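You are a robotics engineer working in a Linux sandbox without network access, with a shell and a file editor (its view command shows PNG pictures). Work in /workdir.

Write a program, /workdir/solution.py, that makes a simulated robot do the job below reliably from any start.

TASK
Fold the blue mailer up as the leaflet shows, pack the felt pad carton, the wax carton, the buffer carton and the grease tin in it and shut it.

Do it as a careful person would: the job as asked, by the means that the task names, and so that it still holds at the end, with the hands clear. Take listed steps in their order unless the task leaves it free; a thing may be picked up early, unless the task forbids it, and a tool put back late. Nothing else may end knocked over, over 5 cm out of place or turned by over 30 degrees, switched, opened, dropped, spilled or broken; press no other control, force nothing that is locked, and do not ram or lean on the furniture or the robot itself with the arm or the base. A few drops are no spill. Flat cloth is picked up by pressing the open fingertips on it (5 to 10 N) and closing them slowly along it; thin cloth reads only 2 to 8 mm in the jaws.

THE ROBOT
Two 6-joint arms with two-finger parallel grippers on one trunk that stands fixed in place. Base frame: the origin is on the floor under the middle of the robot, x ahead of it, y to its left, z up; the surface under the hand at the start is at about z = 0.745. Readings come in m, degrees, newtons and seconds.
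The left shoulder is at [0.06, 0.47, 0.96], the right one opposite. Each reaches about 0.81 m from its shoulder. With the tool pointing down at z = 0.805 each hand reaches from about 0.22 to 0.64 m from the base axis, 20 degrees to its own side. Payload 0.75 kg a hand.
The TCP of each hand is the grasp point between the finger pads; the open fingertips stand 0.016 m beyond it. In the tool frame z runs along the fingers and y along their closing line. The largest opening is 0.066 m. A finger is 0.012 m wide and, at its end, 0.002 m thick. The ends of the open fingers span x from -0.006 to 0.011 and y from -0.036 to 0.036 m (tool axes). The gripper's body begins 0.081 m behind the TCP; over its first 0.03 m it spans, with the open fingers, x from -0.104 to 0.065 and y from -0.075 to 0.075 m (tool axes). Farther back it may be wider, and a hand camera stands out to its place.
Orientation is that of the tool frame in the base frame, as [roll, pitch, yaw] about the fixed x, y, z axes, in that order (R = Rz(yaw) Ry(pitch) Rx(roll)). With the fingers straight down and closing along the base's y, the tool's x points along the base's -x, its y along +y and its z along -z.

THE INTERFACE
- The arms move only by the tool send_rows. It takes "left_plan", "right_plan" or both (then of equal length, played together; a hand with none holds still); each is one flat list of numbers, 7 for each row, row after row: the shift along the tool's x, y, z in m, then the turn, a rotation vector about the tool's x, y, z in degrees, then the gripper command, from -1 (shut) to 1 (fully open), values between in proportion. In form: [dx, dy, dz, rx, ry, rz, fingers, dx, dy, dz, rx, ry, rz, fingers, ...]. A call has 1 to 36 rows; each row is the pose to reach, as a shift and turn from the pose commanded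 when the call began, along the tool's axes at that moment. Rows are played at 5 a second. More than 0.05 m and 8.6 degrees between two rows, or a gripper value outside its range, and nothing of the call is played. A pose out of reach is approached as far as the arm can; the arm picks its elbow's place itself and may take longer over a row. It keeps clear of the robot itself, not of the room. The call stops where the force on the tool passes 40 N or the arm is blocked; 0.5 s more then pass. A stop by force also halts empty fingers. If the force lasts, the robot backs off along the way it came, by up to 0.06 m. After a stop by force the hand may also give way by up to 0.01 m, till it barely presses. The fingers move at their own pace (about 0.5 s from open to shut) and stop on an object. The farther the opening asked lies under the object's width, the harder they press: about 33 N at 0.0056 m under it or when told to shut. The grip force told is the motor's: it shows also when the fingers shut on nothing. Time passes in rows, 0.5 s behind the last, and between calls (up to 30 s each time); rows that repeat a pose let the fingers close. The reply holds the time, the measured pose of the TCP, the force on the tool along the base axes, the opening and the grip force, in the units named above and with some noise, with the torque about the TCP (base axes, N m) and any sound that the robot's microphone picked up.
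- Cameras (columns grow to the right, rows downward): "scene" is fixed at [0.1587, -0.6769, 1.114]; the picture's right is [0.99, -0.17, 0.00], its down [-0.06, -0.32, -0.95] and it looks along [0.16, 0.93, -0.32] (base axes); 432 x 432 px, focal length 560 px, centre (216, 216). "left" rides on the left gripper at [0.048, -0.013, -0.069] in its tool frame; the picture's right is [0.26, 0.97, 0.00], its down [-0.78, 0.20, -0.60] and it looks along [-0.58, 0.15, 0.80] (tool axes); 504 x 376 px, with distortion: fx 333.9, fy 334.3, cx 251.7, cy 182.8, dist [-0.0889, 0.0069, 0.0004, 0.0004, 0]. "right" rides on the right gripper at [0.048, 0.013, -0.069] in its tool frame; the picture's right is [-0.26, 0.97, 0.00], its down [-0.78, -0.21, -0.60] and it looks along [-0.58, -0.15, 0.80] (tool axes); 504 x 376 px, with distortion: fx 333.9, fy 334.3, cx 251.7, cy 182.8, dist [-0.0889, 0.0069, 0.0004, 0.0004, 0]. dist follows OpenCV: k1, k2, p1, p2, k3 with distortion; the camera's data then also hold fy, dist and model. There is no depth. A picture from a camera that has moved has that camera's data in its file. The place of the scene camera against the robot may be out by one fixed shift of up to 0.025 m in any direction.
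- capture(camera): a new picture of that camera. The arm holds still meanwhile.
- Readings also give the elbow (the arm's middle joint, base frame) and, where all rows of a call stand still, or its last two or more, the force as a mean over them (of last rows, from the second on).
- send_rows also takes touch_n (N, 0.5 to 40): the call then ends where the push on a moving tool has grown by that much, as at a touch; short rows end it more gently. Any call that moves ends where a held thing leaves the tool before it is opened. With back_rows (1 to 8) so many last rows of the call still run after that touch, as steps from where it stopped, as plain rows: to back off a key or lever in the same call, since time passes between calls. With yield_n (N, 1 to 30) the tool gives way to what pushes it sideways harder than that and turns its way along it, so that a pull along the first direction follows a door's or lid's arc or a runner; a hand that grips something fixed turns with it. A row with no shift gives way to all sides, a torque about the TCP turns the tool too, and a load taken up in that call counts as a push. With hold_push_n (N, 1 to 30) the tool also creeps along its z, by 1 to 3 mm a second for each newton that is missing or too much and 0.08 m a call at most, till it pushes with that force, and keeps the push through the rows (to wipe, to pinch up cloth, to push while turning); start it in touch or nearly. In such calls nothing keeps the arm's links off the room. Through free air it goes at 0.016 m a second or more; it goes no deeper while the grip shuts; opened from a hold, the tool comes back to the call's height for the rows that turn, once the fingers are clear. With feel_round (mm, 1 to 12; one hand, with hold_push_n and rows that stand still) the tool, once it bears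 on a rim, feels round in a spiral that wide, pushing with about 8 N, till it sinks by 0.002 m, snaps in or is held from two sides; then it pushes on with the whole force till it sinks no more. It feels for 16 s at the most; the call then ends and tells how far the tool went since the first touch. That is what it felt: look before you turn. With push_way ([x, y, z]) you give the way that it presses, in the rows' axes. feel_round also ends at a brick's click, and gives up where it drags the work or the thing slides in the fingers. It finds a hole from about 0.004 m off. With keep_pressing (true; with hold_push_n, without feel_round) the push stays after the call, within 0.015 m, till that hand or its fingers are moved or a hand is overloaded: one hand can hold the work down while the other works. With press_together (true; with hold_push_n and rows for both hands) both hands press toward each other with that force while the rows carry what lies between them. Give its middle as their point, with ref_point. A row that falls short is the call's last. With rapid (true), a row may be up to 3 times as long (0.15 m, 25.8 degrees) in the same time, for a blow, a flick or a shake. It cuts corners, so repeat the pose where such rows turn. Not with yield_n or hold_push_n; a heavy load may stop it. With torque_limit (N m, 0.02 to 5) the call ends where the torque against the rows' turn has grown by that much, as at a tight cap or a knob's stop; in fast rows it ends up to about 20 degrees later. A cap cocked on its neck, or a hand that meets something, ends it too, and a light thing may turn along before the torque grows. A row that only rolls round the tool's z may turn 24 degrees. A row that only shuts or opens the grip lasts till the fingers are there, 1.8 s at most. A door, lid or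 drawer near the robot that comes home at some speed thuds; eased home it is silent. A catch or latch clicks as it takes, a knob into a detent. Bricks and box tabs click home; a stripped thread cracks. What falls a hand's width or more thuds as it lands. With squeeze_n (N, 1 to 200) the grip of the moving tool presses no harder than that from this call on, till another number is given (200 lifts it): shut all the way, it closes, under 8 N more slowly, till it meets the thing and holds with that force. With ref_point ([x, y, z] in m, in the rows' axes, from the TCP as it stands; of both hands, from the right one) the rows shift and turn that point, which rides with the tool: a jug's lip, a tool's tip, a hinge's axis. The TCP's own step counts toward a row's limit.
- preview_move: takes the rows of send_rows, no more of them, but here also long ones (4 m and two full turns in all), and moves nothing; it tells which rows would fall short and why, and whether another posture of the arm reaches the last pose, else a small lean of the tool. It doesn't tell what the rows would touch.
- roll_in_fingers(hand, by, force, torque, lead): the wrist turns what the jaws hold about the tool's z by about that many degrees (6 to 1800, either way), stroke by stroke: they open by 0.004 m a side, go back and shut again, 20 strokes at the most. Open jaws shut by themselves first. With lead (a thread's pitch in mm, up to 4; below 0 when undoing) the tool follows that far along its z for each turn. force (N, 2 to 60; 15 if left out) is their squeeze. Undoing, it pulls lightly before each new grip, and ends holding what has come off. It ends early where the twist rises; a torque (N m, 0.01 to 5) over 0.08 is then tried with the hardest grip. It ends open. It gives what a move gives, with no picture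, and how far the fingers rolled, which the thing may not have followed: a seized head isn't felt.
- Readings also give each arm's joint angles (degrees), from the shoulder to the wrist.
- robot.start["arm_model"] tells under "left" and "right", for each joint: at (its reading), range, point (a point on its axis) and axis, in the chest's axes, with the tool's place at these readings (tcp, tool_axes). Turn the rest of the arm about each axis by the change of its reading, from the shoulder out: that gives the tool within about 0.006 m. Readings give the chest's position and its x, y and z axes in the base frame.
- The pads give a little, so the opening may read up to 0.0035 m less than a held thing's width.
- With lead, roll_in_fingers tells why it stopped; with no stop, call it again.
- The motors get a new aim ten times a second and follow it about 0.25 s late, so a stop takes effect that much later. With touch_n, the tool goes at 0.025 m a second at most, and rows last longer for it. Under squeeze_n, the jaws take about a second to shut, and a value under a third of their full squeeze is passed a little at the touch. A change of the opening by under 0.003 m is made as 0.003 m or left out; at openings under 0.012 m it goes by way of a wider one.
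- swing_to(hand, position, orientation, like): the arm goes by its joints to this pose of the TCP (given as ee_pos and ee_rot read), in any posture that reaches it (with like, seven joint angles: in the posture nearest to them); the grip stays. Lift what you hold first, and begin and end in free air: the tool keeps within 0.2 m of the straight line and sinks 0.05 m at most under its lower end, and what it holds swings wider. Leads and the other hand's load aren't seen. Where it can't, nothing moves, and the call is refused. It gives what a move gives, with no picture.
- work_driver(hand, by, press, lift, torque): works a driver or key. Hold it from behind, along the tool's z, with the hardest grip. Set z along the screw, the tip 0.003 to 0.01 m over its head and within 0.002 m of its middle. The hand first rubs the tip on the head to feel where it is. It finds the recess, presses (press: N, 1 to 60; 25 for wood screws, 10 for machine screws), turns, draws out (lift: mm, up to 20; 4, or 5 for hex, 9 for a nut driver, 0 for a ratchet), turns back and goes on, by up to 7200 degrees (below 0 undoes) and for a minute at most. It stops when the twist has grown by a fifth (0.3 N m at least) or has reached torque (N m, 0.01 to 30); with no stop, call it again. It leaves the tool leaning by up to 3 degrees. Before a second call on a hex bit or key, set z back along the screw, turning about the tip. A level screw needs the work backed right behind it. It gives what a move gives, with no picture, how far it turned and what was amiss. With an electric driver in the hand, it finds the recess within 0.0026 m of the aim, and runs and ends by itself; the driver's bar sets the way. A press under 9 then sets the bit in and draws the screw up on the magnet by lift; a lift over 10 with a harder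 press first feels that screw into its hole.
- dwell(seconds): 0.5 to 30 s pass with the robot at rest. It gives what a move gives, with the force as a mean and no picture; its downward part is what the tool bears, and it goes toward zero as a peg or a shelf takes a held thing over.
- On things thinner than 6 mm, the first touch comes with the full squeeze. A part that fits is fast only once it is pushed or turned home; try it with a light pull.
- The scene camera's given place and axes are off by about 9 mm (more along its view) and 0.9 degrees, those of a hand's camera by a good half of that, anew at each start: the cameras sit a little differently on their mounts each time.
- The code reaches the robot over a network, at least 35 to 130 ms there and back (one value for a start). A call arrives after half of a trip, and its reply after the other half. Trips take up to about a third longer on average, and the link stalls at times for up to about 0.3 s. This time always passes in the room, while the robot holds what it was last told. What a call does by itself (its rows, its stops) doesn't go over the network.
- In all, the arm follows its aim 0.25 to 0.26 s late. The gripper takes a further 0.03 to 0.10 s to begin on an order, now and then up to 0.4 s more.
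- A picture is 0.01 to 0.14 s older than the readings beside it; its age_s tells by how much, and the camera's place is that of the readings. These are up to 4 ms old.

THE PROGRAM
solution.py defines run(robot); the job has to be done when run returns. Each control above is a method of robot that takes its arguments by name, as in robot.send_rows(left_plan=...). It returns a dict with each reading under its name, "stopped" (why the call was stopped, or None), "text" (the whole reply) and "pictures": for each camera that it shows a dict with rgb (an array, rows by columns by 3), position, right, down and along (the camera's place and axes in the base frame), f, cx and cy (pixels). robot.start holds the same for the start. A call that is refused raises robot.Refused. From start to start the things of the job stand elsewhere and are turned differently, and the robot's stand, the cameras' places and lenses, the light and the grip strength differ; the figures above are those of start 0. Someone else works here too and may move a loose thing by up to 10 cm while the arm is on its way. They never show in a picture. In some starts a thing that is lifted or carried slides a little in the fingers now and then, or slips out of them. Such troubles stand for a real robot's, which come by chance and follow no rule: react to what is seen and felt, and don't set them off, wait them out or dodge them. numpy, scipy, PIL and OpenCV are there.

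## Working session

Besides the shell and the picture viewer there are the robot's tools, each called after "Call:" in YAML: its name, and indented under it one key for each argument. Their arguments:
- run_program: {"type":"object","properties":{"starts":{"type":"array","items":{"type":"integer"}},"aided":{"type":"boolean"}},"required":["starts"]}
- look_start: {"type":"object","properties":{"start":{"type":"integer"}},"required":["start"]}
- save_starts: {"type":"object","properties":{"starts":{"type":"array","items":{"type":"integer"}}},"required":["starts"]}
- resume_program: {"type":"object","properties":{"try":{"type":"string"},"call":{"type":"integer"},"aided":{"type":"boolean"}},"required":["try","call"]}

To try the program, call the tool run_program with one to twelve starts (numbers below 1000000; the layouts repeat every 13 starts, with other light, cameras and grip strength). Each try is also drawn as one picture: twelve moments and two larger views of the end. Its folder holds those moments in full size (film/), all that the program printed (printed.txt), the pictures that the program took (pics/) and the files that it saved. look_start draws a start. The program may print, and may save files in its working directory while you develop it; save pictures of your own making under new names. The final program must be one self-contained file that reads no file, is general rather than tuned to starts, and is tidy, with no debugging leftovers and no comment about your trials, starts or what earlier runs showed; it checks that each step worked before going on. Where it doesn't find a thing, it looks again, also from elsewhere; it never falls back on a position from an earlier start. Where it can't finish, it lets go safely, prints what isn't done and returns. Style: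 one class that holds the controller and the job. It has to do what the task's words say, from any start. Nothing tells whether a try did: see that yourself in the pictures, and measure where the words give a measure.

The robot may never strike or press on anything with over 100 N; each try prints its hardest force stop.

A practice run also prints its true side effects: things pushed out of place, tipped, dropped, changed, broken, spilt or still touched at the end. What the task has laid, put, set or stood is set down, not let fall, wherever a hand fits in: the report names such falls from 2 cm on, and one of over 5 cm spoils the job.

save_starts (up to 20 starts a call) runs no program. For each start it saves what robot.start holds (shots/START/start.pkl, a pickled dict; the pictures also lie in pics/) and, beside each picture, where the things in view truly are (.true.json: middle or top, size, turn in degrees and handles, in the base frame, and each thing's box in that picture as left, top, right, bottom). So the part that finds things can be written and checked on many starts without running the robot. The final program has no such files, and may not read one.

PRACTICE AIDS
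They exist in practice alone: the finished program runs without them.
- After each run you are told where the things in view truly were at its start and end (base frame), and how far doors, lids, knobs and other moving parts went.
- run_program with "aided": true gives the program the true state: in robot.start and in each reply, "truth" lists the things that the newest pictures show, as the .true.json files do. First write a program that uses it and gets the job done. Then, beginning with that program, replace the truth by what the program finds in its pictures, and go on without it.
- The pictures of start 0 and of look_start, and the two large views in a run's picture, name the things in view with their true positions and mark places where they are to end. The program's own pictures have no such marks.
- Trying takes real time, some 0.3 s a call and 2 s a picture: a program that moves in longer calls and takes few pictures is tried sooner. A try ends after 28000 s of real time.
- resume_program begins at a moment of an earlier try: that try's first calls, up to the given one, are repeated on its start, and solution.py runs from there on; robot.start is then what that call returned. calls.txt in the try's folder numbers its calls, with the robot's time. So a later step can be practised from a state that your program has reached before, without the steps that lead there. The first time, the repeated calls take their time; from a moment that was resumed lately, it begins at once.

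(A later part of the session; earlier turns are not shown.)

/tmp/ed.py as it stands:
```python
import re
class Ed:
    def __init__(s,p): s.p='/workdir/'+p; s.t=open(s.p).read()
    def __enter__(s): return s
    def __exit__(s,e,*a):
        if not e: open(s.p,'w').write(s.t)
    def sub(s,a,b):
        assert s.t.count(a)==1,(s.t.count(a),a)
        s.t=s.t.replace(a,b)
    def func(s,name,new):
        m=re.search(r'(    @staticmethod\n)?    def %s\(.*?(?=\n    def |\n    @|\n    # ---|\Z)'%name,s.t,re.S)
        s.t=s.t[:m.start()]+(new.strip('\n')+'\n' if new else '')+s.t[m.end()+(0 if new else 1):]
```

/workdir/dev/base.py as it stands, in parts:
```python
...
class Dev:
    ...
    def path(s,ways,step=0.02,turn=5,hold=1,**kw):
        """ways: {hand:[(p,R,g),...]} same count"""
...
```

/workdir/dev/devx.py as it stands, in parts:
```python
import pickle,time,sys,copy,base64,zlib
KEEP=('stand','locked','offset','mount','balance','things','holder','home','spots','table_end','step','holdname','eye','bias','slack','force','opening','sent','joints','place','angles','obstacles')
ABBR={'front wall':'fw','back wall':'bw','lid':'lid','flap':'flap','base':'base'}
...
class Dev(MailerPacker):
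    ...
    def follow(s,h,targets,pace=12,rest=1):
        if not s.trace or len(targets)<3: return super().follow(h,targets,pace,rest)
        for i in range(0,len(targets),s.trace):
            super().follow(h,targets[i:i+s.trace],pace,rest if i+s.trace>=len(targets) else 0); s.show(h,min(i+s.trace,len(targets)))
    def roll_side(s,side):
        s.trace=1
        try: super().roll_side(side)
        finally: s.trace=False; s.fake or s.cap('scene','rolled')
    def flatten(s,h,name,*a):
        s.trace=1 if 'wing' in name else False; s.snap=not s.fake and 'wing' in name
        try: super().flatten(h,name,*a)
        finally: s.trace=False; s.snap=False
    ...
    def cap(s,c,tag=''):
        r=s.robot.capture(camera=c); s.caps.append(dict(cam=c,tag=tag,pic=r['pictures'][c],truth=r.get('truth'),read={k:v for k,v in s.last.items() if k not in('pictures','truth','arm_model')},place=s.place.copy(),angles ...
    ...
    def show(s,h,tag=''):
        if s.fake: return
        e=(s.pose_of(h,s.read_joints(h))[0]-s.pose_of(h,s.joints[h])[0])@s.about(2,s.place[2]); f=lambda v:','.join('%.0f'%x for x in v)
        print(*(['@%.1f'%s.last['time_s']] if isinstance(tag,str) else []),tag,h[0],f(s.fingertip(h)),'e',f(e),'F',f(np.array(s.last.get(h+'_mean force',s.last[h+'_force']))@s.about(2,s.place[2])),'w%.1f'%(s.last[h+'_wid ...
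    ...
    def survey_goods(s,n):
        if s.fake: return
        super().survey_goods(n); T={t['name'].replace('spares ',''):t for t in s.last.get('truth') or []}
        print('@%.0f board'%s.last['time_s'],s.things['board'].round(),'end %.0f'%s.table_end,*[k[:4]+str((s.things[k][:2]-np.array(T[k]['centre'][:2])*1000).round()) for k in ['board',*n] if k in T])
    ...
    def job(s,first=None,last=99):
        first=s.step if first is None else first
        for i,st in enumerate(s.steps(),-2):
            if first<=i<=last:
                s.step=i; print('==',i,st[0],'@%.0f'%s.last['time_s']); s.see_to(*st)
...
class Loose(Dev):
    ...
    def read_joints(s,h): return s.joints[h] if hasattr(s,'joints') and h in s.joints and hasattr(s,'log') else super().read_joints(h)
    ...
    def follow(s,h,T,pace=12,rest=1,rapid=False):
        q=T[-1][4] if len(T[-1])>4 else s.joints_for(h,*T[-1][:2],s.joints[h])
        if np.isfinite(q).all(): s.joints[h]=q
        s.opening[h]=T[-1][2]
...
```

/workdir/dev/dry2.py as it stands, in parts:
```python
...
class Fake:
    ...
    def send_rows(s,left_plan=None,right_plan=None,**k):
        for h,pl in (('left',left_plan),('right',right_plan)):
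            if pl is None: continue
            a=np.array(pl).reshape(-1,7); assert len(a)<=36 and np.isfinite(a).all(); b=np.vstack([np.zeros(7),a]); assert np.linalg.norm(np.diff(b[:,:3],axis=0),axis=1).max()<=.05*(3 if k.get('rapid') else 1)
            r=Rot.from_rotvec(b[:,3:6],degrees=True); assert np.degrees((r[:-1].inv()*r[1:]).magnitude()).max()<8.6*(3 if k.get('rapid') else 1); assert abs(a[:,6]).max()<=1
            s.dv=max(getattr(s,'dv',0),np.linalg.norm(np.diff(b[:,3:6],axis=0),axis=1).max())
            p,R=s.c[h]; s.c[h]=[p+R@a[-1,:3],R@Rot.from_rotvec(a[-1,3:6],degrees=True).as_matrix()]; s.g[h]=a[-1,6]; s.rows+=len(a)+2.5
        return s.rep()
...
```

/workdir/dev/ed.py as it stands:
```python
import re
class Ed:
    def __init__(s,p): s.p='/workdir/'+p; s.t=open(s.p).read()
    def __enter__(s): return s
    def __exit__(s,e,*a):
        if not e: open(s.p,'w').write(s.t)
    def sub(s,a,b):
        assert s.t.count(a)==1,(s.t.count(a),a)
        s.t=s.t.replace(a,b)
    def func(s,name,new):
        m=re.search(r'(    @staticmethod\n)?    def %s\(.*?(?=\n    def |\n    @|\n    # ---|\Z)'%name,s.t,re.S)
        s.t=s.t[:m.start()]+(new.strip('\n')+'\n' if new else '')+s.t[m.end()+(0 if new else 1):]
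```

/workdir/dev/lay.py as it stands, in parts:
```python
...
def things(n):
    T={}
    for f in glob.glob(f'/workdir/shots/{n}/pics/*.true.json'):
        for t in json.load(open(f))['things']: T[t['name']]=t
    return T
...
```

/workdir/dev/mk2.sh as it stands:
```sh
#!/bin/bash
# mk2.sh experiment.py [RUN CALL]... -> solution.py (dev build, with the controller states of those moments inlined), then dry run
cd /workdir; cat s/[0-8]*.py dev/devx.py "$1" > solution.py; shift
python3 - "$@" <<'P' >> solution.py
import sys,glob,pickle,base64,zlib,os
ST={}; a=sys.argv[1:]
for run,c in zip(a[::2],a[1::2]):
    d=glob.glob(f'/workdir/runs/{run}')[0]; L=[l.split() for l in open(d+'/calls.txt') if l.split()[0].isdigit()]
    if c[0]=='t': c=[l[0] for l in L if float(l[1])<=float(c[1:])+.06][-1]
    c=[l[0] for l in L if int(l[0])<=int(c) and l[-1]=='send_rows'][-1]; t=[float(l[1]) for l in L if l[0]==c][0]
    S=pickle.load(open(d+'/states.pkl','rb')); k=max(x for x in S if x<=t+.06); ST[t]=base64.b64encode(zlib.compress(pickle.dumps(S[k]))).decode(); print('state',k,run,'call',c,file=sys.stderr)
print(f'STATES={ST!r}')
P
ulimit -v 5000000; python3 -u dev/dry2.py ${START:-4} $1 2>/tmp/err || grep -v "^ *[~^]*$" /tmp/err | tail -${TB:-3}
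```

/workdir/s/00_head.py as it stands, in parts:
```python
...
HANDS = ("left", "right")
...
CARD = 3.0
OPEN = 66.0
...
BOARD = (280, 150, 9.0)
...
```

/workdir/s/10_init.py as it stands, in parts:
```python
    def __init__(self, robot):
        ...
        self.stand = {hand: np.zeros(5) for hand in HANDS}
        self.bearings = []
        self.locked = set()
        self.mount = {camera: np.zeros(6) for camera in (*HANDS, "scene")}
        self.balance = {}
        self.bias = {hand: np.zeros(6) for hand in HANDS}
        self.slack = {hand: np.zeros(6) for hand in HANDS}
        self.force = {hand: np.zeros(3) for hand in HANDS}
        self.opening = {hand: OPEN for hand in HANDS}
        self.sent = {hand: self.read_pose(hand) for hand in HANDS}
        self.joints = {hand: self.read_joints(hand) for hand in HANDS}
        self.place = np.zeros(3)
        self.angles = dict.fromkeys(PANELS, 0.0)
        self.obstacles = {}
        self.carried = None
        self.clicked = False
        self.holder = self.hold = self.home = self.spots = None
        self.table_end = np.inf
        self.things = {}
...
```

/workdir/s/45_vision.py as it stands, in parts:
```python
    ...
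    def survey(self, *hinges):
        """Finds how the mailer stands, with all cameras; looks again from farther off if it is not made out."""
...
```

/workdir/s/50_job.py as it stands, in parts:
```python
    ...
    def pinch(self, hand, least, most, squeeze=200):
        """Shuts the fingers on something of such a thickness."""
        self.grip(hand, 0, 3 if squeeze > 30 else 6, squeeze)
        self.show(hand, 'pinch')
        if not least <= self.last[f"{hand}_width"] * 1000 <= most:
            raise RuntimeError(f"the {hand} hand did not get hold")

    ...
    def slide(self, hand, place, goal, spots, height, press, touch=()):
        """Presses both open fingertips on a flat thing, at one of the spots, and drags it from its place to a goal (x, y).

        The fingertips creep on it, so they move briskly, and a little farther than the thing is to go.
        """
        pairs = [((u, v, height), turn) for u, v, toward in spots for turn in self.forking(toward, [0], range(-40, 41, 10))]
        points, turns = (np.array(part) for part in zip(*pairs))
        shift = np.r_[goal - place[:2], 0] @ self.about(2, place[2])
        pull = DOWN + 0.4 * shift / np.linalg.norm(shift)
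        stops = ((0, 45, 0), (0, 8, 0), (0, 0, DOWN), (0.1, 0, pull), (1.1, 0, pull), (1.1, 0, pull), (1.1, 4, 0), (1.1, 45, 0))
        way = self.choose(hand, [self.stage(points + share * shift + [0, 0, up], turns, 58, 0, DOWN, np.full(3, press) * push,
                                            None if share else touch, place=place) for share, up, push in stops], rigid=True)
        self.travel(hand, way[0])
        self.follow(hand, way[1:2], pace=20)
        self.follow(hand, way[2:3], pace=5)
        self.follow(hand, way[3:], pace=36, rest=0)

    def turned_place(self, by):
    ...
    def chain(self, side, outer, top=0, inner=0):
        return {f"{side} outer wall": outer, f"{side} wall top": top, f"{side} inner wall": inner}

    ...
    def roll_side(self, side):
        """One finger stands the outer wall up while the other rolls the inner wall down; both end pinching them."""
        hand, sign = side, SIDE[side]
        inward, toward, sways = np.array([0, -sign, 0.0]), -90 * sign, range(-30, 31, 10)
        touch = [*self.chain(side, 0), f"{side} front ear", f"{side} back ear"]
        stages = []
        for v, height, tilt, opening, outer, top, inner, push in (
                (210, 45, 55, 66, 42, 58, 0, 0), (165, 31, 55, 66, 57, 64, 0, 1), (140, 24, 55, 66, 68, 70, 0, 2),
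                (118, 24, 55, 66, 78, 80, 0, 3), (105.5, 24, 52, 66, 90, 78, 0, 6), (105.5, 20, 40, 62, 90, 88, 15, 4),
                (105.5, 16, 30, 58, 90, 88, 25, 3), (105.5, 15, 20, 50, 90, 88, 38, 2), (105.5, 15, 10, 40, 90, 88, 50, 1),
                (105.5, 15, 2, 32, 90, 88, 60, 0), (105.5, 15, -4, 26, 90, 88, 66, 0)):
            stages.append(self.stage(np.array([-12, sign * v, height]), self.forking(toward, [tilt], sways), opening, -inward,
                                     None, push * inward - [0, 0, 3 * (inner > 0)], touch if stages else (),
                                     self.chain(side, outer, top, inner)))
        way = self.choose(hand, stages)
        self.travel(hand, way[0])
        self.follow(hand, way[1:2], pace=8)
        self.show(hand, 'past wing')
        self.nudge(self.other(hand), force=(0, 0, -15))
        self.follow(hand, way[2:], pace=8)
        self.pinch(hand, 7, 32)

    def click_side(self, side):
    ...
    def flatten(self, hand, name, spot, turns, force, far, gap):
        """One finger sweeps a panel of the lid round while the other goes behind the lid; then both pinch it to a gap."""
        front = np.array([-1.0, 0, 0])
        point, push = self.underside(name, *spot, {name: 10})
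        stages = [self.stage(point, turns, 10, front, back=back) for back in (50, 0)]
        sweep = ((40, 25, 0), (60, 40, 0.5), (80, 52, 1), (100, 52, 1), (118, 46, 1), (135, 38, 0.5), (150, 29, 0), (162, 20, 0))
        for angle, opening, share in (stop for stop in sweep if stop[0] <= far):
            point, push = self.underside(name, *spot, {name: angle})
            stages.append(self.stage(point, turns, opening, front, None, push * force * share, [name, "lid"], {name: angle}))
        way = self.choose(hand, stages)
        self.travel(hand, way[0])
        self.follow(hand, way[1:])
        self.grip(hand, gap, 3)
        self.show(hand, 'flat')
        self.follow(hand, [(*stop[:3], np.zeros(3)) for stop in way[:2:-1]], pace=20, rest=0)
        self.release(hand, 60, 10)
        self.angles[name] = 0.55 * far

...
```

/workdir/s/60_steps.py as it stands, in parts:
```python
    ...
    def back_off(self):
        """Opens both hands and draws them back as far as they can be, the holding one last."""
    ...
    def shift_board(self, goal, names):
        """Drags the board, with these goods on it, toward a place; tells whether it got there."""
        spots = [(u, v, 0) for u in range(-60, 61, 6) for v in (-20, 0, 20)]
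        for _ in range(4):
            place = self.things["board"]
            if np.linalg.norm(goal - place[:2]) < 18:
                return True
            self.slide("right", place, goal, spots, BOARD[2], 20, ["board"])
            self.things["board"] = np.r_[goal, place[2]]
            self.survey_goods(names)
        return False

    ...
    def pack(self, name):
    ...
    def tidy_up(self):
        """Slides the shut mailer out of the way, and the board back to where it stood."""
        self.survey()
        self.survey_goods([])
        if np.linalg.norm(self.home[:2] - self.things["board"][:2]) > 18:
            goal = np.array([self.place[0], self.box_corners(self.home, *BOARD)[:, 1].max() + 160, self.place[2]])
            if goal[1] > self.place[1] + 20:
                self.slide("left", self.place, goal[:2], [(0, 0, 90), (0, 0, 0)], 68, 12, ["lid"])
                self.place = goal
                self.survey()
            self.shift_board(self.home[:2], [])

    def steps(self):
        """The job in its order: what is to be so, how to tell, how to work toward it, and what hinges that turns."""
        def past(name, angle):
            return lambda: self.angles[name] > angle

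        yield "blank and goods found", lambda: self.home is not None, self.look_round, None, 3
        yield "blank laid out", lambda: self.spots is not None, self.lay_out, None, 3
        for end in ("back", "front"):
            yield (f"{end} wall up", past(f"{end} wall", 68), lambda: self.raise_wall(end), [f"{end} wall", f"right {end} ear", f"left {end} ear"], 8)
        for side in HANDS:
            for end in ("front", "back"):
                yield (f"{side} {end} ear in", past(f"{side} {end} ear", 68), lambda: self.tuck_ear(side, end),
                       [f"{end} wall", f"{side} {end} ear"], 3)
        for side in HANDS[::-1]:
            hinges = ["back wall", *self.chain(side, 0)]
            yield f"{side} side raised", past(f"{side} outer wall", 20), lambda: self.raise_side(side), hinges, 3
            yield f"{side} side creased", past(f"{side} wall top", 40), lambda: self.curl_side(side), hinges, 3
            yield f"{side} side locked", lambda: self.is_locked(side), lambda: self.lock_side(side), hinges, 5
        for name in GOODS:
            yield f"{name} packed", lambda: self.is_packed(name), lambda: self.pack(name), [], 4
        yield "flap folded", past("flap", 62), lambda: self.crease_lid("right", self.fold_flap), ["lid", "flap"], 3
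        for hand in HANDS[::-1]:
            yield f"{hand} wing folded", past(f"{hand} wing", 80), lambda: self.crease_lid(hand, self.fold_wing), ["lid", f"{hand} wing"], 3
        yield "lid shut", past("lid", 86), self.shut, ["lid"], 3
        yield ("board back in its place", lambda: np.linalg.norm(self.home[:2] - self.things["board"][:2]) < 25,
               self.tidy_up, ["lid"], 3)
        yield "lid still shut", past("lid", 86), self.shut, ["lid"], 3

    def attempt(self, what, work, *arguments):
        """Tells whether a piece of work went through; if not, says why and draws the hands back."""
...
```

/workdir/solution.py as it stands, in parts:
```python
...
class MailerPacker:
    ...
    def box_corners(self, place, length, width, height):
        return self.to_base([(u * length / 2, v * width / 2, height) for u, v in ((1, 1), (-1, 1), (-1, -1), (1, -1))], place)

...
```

```bash
cd /workdir && python3 - <<'E'
import sys; sys.path.insert(0,'dev')
from ed import Ed
with Ed('s/50_job.py') as e:
    e.sub('''        """One finger stands the outer wall up while the other rolls the inner wall down; both end pinching them."""
''','''        """One finger stands the outer wall up and then the other rolls the inner wall down; both end pinching them.

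        An inner wall that came down before the outer one is upright would drag the ears inward and jam on them.
        """
''')
    e.sub('''(118, 24, 55, 66, 78, 80, 0, 3), (105.5, 24, 52, 66, 90, 78, 0, 6), (105.5, 20, 40, 62, 90, 88, 15, 4),
                (105.5, 16, 30, 58, 90, 88, 25, 3),''','''(118, 26, 55, 66, 78, 80, 0, 4), (105.5, 26, 54, 66, 90, 78, 0, 7), (105.5, 20, 40, 62, 90, 88, 15, 5),
                (105.5, 16, 30, 58, 90, 88, 25, 4),''')
    e.sub('''        self.follow(hand, way[2:], pace=8)
        self.pinch(hand, 7, 32)
''','''        self.follow(hand, way[2:5], pace=8, rest=3)
        self.show(hand, 'stood')
        self.follow(hand, way[5:], pace=6)
        self.show(hand, 'rolled')
        self.pinch(hand, 7, 32)
''')
    e.sub("((40, 25, 0), (60, 40, 0.5), (80, 52, 1), (100, 52, 1), (118, 46, 1), (135,","((40, 30, 0), (60, 52, 0.5), (80, 64, 1), (100, 64, 1), (118, 52, 1), (135,")
    e.sub('''        The fingertips creep on it, so they move briskly, and a little farther than the thing is to go.
        """
''','''        The fingertips creep on it, so they move briskly, and a little farther than the thing is to go.
        A hand that is stopped by force presses more lightly from then on.
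        """
        press *= self.firmness[hand]
''')
    e.sub('''        self.follow(hand, way[2:3], pace=5)
        self.follow(hand, way[3:], pace=36, rest=0)
''','''        if not self.attempt("pressing", self.follow, hand, way[2:3], 5) or not self.attempt("sliding", self.follow, hand, way[3:], 36, 0):
            self.firmness[hand] *= 0.8
            return place
        return np.r_[goal, place[2]]
''')
    e.sub('''drags it from its place to a goal (x, y).

''','''drags it from its place to a goal (x, y).

''')
with Ed('s/10_init.py') as e:
    e.sub("        self.opening = {hand: OPEN for hand in HANDS}\n","        self.opening = {hand: OPEN for hand in HANDS}\n        self.firmness = {hand: 1.0 for hand in HANDS}\n")
E
grep -n "self.slide(" -A2 s/60_steps.py; sed -n '/def slide/,/def turned_place/p' s/50_job.py
```

```text
83:            self.slide("right", place, goal, spots, BOARD[2], 20, ["board"])
84-            self.things["board"] = np.r_[goal, place[2]]
85-            self.survey_goods(names)
--
106:                self.slide("left", self.place, spot, [(u, 0, toward) for u in (-15, 15) for toward in (0, 45, 90, 135)], CARD, 16)
107-                self.place = np.r_[spot, self.place[2]]
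108-            else:
--
263:                self.slide("left", self.place, goal[:2], [(0, 0, 90), (0, 0, 0)], 68, 12, ["lid"])
264-                self.place = goal
265-                self.survey()
    def slide(self, hand, place, goal, spots, height, press, touch=()):
        """Presses both open fingertips on a flat thing, at one of the spots, and drags it from its place to a goal (x, y).

        The fingertips creep on it, so they move briskly, and a little farther than the thing is to go.
        A hand that is stopped by force presses more lightly from then on.
        """
        press *= self.firmness[hand]
        pairs = [((u, v, height), turn) for u, v, toward in spots for turn in self.forking(toward, [0], range(-40, 41, 10))]
        points, turns = (np.array(part) for part in zip(*pairs))
        shift = np.r_[goal - place[:2], 0] @ self.about(2, place[2])
        pull = DOWN + 0.4 * shift / np.linalg.norm(shift)
        stops = ((0, 45, 0), (0, 8, 0), (0, 0, DOWN), (0.1, 0, pull), (1.1, 0, pull), (1.1, 0, pull), (1.1, 4, 0), (1.1, 45, 0))
        way = self.choose(hand, [self.stage(points + share * shift + [0, 0, up], turns, 58, 0, DOWN, np.full(3, press) * push,
                                            None if share else touch, place=place) for share, up, push in stops], rigid=True)
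        self.travel(hand, way[0])
        self.follow(hand, way[1:2], pace=20)
        if not self.attempt("pressing", self.follow, hand, way[2:3], 5) or not self.attempt("sliding", self.follow, hand, way[3:], 36, 0):
            self.firmness[hand] *= 0.8
            return place
        return np.r_[goal, place[2]]

    def turned_place(self, by):
```

```bash
cd /workdir && python3 - <<'E'
import sys; sys.path.insert(0,'dev')
from ed import Ed
with Ed('s/50_job.py') as e:
    e.sub('''        if not self.attempt("pressing", self.follow, hand, way[2:3], 5) or not self.attempt("sliding", self.follow, hand, way[3:], 36, 0):
            self.firmness[hand] *= 0.8
            return place
        return np.r_[goal, place[2]]
''','''        self.follow(hand, way[2:3], pace=5)
        if self.attempt("sliding", lambda: self.follow(hand, way[3:], pace=36, rest=0)):
            return np.r_[goal, place[2]]
        self.firmness[hand] *= 0.8
        return place
''')
    e.sub('''        A hand that is stopped by force presses more lightly from then on.
''','''        A hand that is stopped presses more lightly from then on. Returns where to look for the thing.
''')
with Ed('s/60_steps.py') as e:
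    e.sub('''            self.slide("right", place, goal, spots, BOARD[2], 20, ["board"])
            self.things["board"] = np.r_[goal, place[2]]
''','''            self.things["board"] = self.slide("right", place, goal, spots, BOARD[2], 20, ["board"])
''')
    e.sub('''        for _ in range(4):
            place = self.things["board"]
            if np.linalg.norm(goal - place[:2]) < 18:
                return True
''','''        for _ in range(5):
            place = self.things["board"]
            if np.linalg.norm(goal - place[:2]) < 18:
                return
''')
    e.sub('''            self.survey_goods(names)
        return False
''','''            self.survey_goods(names)
''')
    e.sub("toward a place; tells whether it got there.","toward a place.")
    e.sub('''                self.slide("left", self.place, spot, [(u, 0, toward) for u in (-15, 15) for toward in (0, 45, 90, 135)], CARD, 16)
                self.place = np.r_[spot, self.place[2]]
''','''                spots = [(u, 0, toward) for u in (-15, 15) for toward in (0, 45, 90, 135)]
                self.place = self.slide("left", self.place, spot, spots, CARD, 16)
''')
    e.sub('''            goal = np.array([self.place[0], self.box_corners(self.home, *BOARD)[:, 1].max() + 160, self.place[2]])
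''','''            goal = np.array([self.place[0], self.box_corners(self.home, *BOARD)[:, 1].max() + 160])
''')
    e.sub('''                self.slide("left", self.place, goal[:2], [(0, 0, 90), (0, 0, 0)], 68, 12, ["lid"])
                self.place = goal
                self.survey()
''','''                self.place = self.slide("left", self.place, goal, [(0, 0, 90), (0, 0, 0)], 68, 12, ["lid"])
                self.survey()
                if goal[1] > self.place[1] + 35:
                    return
''')
    e.sub("self.tidy_up, [\"lid\"], 3)","self.tidy_up, [\"lid\"], 5)")
    e.sub("lambda: self.pack(name), [], 4","lambda: self.pack(name), [], 6")
s=open('dev/devx.py').read()
s=s.replace("KEEP=('stand',","KEEP=('firmness','stand',")
s=s.replace('''    def roll_side(s,side):
        s.trace=1
        try: super().roll_side(side)
        finally: s.trace=False; s.fake or s.cap('scene','rolled')
''','').replace("s.trace=1 if 'wing' in name else False;","s.trace=getattr(s,'wingtrace',0) if 'wing' in name else False;")
open('dev/devx.py','w').write(s)
E
cat > dev/e70.py <<'E'
def exp(s):
    s.place=np.array([380.9,128.2,29.4]); s.angles.update({**s.chain('right',39,57,-3),'back wall':86,'front wall':80})
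    for h in HANDS: s.joints[h]=s.read_joints(h)
    s.last=s.robot.send_rows(right_plan=[0,0,0,0,0,0,-1]*4,squeeze_n=200); s.show('right','pinch')
    s.back_off(); s.survey('back wall',*s.chain('right',0))
    if s.fake:
        ck=s.click_side
        def cl(h): ck(h); s.clicked=True
        s.click_side=cl
    s.job(8,11)
E
START=12 dev/mk2.sh dev/e70.py 121_start51 t783.6 | tail -2
```

```text
DONE @1537
dry ok: robot 302 s, cpu 9.2 s, max rotvec step 7.9
state 783.6 121_start51 call 440
```

Call:
resume_program:
  try: "120_start51"
  call: 439
  aided: true

```text
start 51: the program ran to its end; ended at 1157 s after 199 calls; force stops 0; side effects: spares kit was pushed out of place; spares box front is still touched; picture: runs/123_start51/film.png
truly, at the start (base frame, m): blue mailer middle [0.431, 0.313, 0.746], turned -71.0 degrees; felt pad carton middle [0.464, -0.048, 0.763], turned 46.0 degrees; blue mailer inside top [0.435, 0.315, 0.748], turned -71.0 degrees; wax carton middle [0.513, -0.095, 0.763], turned 46.0 degrees; buffer carton middle [0.56, -0.141, 0.763], turned 46.0 degrees; grease tin middle [0.64, -0.159, 0.763], turned 46.0 degrees; blue mailer front wall middle [0.342, 0.283, 0.746], turned to 0.0 degrees (shut 90.0, open 0.0); blue mailer right outer wall middle [0.475, 0.185, 0.746], turned to 0.0 degrees (shut 90.0, open 0.0); blue mailer right front ear middle [0.385, 0.163, 0.746], turned to -0.0 degrees (shut 90.0, open 0.0); blue mailer back wall middle [0.52, 0.344, 0.746], turned to -0.0 degrees (shut 90.0, open 0.0); blue mailer right wall top middle [0.487, 0.151, 0.746], turned to 0.0 degrees (shut 90.0, open 0.0); blue mailer right back ear middle [0.56, 0.223, 0.746], turned to 0.0 degrees (shut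 90.0, open 0.0); blue mailer right inner wall middle [0.499, 0.117, 0.746], turned to 0.0 degrees (shut 90.0, open 0.0); blue mailer left outer wall middle [0.387, 0.442, 0.746], turned to 0.0 degrees (shut 90.0, open 0.0); blue mailer left front ear middle [0.302, 0.404, 0.746], turned to -0.0 degrees (shut 90.0, open 0.0); blue mailer left back ear middle [0.477, 0.464, 0.746], turned to 0.0 degrees (shut 90.0, open 0.0)
truly, at the end (base frame, m): blue mailer middle [0.429, 0.068, 0.747], turned -63.0 degrees; felt pad carton middle [0.426, -0.194, 0.763], turned 41.0 degrees; blue mailer inside top [0.432, 0.069, 0.749], turned -63.0 degrees; wax carton middle [0.471, -0.245, 0.763], turned 41.0 degrees; buffer carton middle [0.515, -0.294, 0.763], turned 41.0 degrees; grease tin middle [0.593, -0.318, 0.763], turned 42.0 degrees; blue mailer front wall middle [0.373, 0.04, 0.779], turned to 89.6 degrees (shut 90.0, open 0.0); blue mailer right front ear middle [0.443, -0.037, 0.778], turned to 89.6 degrees (shut 90.0, open 0.0); blue mailer right wall top middle [0.473, -0.022, 0.813], turned to 78.3 degrees (shut 90.0, open 0.0); blue mailer right inner wall middle [0.471, -0.019, 0.781], turned to 101.0 degrees (shut 90.0, open 0.0); blue mailer right outer wall middle [0.475, -0.025, 0.78], turned to 89.7 degrees (shut 90.0, open 0.0); blue mailer right back ear middle [0.504, -0.007, 0.779], turned to 89.6 degrees (shut 90.0, open 0.0); blue mailer back wall middle [0.484, 0.095, 0.78], turned to 89.5 degrees (shut 90.0, open 0.0); blue mailer lid middle [0.484, 0.095, 0.872], turned to -0.3 degrees (shut 90.0, open 0.0); blue mailer left inner wall middle [0.385, 0.154, 0.781], turned to 99.0 degrees (shut 90.0, open 0.0); blue mailer left wall top middle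 [0.383, 0.157, 0.813], turned to 80.2 degrees (shut 90.0, open 0.0)
truly, parts that move: blue mailer front wall turns from 90 (shut) to 0 (open) degrees: 0 at the start, 0 to 90.5 on the way, 89.6 at the end; blue mailer right outer wall turns from 90 (shut) to 0 (open) degrees: 0 at the start, 0 to 91.4 on the way, 89.7 at the end; blue mailer right front ear turns from 90 (shut) to 0 (open) degrees: -0 at the start, -0 to 109.9 on the way, 89.6 at the end; blue mailer back wall turns from 90 (shut) to 0 (open) degrees: -0 at the start, -0 to 91.3 on the way, 89.5 at the end; blue mailer right wall top turns from 90 (shut) to 0 (open) degrees: 0 at the start, 0 to 79.6 on the way, 78.3 at the end; blue mailer right back ear turns from 90 (shut) to 0 (open) degrees: 0 at the start, 0 to 89.9 on the way, 89.6 at the end; blue mailer right inner wall turns from 90 (shut) to 0 (open) degrees: 0 at the start, 0 to 120.2 on the way, 101 at the end; blue mailer left outer wall turns from 90 (shut) to 0 (open) degrees: 0 at the start, 0 to 90.4 on the way, 89.6 at the end
DONE @1157
```

```bash
cd /workdir && ls s dev | head -150 && tail -60 runs/123_start51/trace.txt
```

```text
dev:
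base.py
cam.py
chk.py
clean_119.py
ctl.py
cv.py
devx.py
dry.py
dry2.py
e1.py
e10.py
e11.py
e12.py
e13.py
e14.py
e15.py
e16.py
e17.py
e18.py
e19.py
e2.py
e20.py
e21.py
e22.py
e23.py
e24.py
e25.py
e26.py
e27.py
e28.py
e29.py
e3.py
e30.py
e31.py
e32.py
e33.py
e34.py
e35.py
e36.py
e37.py
e38.py
e39.py
e4.py
e40.py
e41.py
e42.py
e43.py
e44.py
e45.py
e46.py
e47.py
e48.py
e49.py
e5.py
e50.py
e51.py
e6.py
e60.py
e61.py
e62.py
e63.py
e64.py
e65.py
e66.py
e67.py
e68.py
e7.py
e70.py
e8.py
e9.py
ed.py
ej.py
errfit.py
final.py
g1.py
geo.py
j.sh
kin.py
lay.py
ld.py
mk.sh
mk2.sh
obs.py
old_job_101.py
old_job_66.py
old_job_74.py
old_job_92.py
old_job_98.py
old_job_T.py
old_job_fork.py
old_job_splint.py
outline.py
outline2.py
p.sh
pv.py
rb.py
sheet.py
srch.py
sum.sh
sysid.py
tp.py
true4.py
vis.py

s:
00_head.py
10_init.py
20_geometry.py
30_motion.py
40_plan.py
45_vision.py
47_goods.py
50_job.py
60_steps.py
clamp l q5 30 cost 15 gap 40 27 32 | -90/20/0 -90/20/0 -90/20/0
@841 obs1 0.07 384,126,31 e3,-4,0 lfe=79(83)
@845.3 pinch l -62,38,50 e 1,-2,2 F -1,6,2 w2.6  M382,130,31 fw=88 bw=72 rfe=87 riw=66
@848 obs2 0.07 386,126,31 e4,-4,-0 riw=1(66)
@861 obs3 0.11 386,124,31 e3,-4,-0 fw=80 riw=1(66)
clamp_ear l q5 28 cost 8 gap 40 28 24 21 | -38/35/-165 -38/35/-165 -33/40/-172 -30/46/-177
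@870 obs4 0.09 387,125,31 e4,-3,0
@872.4 astride l 42,116,54 e -1,-2,1 F -2,4,4 w44.2  M383,128,31 fw=79
@873.9 pinch l 42,116,53 e -1,-2,1 F -1,5,3 w1.9  M383,127,31 lbe=63
@876.1 upright l 32,117,47 e 0,-0,0 F 2,0,11 w1.9  M384,128,31 bw=85
@878 obs5 0.10 389,125,31 e5,-3,0 row=46?
roll_side r q5 65 cost 38 gap 24 26 27 30 21 14 13 12 12 10 7 | 78/56/97 78/56/97 43/28/133 -11/20/-168 fw:b[ 41 -35 -56] 8 rfe:b[ 42  12 -51] 13
@883.1 past wing r -13,-140,62 e -1,5,4 F -12,-2,3 w65.9  rwt=36 row=47 rbe=83
@887.0 stood r -13,-85,58 e -1,1,4 F -13,-9,4 w65.9  M384,129,32 t2 row=87 rfe=89 rbe=90 low=2
@902.1 rolled r -13,-90,14 e -1,1,-0 F 2,1,-1 w26.2  M385,129,31 t2 row=89 riw=108 rwt=56
@903.9 pinch r -10,-98,14 e 3,-6,-0 F 6,2,-0 w8.3  M386,131,32 t2 riw=120 rfe=90 rwt=59
@917 obs6 0.16 383,129,30 e-2,-5,-2 bw=94(91) rbe=75(90)
clamp l q5 30 cost 10 gap 38 19 19 | -90/20/0 -90/20/0 -90/20/0
@927.6 pinch l -63,38,49 e -0,-2,0 F -1,6,4 w3.2  M387,134,31 t3 riw=119 rwt=61 fw=83 bw=91 rw=-2
@938.1 sq22 rock6 r -12,-98,7 e -6,3,-9 F -7,-4,2 w8.6  M381,134,30 t1 riw=114 rwt=66 fw=89 low=1
@939.2 sq22 rock4 r -13,-99,7 e -7,3,-9 F -12,-6,4 w9.0  M381,134,30 t1 riw=110 rwt=70
@940.4 sq22 rock4 r -11,-99,8 e -5,2,-9 F -11,-7,4 w9.3  M381,135,31 t1
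@946.2 sq200 rock6 r -13,-99,8 e -7,3,-8 F -12,-6,3 w8.3  M381,134,30 t1 riw=108 rwt=73 fw=90
@947.3 sq200 rock4 r -13,-99,8 e -7,2,-9 F -10,-5,3 w8.6  riw=106 rwt=74
@948.5 sq200 rock4 r -11,-99,8 e -5,2,-8 F -11,-7,4 w9.0  M381,134,31 t1
@954.3 sq200 rock6 r -13,-99,8 e -7,3,-9 F -12,-6,2 w8.3  M381,134,30 t1 riw=104 rwt=76
@955.5 sq200 rock4 r -13,-99,8 e -7,2,-9 F -11,-6,4 w8.6  riw=103 rwt=78
@956.6 sq200 rock4 r -12,-99,8 e -6,2,-8 F -9,-6,5 w9.0  M381,134,31 t2
@962.6 sq200 rock6 r -13,-99,7 e -7,3,-9 F -11,-5,2 w8.3  M380,134,30 t1
@963.8 sq200 rock4 r -13,-99,7 e -7,2,-9 F -11,-6,4 w8.3  riw=101 rwt=80
@964.9 sq200 rock4 r -12,-99,8 e -6,2,-8 F -10,-6,4 w9.0  M381,134,31 t1 heard: click, click
@973 obs7 0.12 385,134,30 e5,0,-0 bw=90 row=90? rwt=81(78) riw=99
== 9 left side raised @973
@984 obs8 0.08 383,129,30 e3,-5,0
@991 obs9 0.06 383,130,30 e3,-4,0
@995.0 pinch r -63,-23,51 e -0,2,3 F -13,-4,2 w2.6  M377,134,32 rwt=78
@998 obs10 0.06 381,130,32 e3,-4,-0
@1004 obs11 0.10 421,67,27 e1,-6,-0
fold_ear l q5 -37 cost 73 gap 40 12 15 15 13 11 8 7 7 7 6 7 5 | -90/50/75 -90/50/75 -90/60/75 -81/61/81 lw:b[ 40  22 -77] 7 lw:f 10
fold_ear l q5 -24 cost 22 gap 33 14 14 13 12 12 12 12 14 16 15 10 11 | -104/41/89 -90/50/105 -90/50/105 -101/51/101 fw:f 11 lbe:f 22
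lift_side l q5 42 cost 10 gap 40 28 26 26 30 31 26 20 17 | -121/41/-66 -121/41/-66 -121/41/-66 -121/41/-66
@1054.0 raised r -59,-31,58 e -1,3,3 F 9,3,-1 w2.6  M422,70,27 t6 lfe=89
@1055.8 under l -29,194,39 e 1,-2,2 F 1,0,-5 w65.9  lbe=84
@1067 obs12 0.09 429,64,27 e3,-5,0 bw=90 lfe=84(89) low=34 lwt=1? liw=0?
== 10 left side creased @1067
crease_si l q5 23 cost 116 gap 40 40 38 33 9 9 9 9 9 9 -1 9 9 9 9 27 | -60/21/62 -42/14/43 73/36/-76 45/14/-45 lfe:b[-34  21 -80] 1 fw:b[ -38   75 -115] 5
@1079.1 pinch l 1,124,61 e 1,1,-0 F 1,1,5 w2.2  M426,68,27 liw=1 low=71 lbe=88
@1083.1 stamped l 1,167,9 e 1,-2,6 F -3,13,19 w2.2  M426,68,27 lwt=116 liw=4 low=4 lbe=87 lfe=100
@1092 obs13 0.10 429,63,27 e3,-5,-0 bw=90 lfe=90 low=26? lwt=57? liw=5?
== 11 left side locked @1092
push_pane l q5 -44 cost 207 gap 17 5 1 3 4 5 6 7 | -79/51/-146 -79/51/-146 -79/51/-161 -79/51/-161 liw:f 2 lwt:f 2
@1113 obs14 0.12 430,66,27 e4,-2,0 low=45 lwt=53? liw=7?
roll_side l q5 -49 cost 129 gap 21 25 29 19 21 18 12 5 -1 3 3 | -66/57/-103 -55/60/-109 -31/36/-144 11/20/168 fw:f 1 low:b[ 21  10 -53] 11
@1124.2 past wing l -12,143,61 e -0,-3,2 F -0,4,4 w65.9  lwt=71 liw=1 low=51 lfe=89
@1128.1 stood l -12,84,58 e -0,-1,4 F -1,16,8 w65.9  M428,67,27 lwt=67 lfe=90 low=90 lbe=90
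@1132.1 rolled l -12,87,18 e 0,-4,4 F 1,7,4 w27.8  M429,66,26 liw=62 lwt=98
@1133.8 pinch l -11,95,18 e 1,3,3 F -1,7,9 w9.0  M429,65,26 liw=110 lwt=71
@1143.2 sq22 rock6 l -12,97,16 e -1,2,-1 F -1,9,7 w8.6  M428,68,27 liw=100 lwt=80 heard: click, click
@1157 obs15 0.09 432,64,26 e3,-4,-1 bw=90 low=90? lwt=81 liw=99
DONE @1157
```

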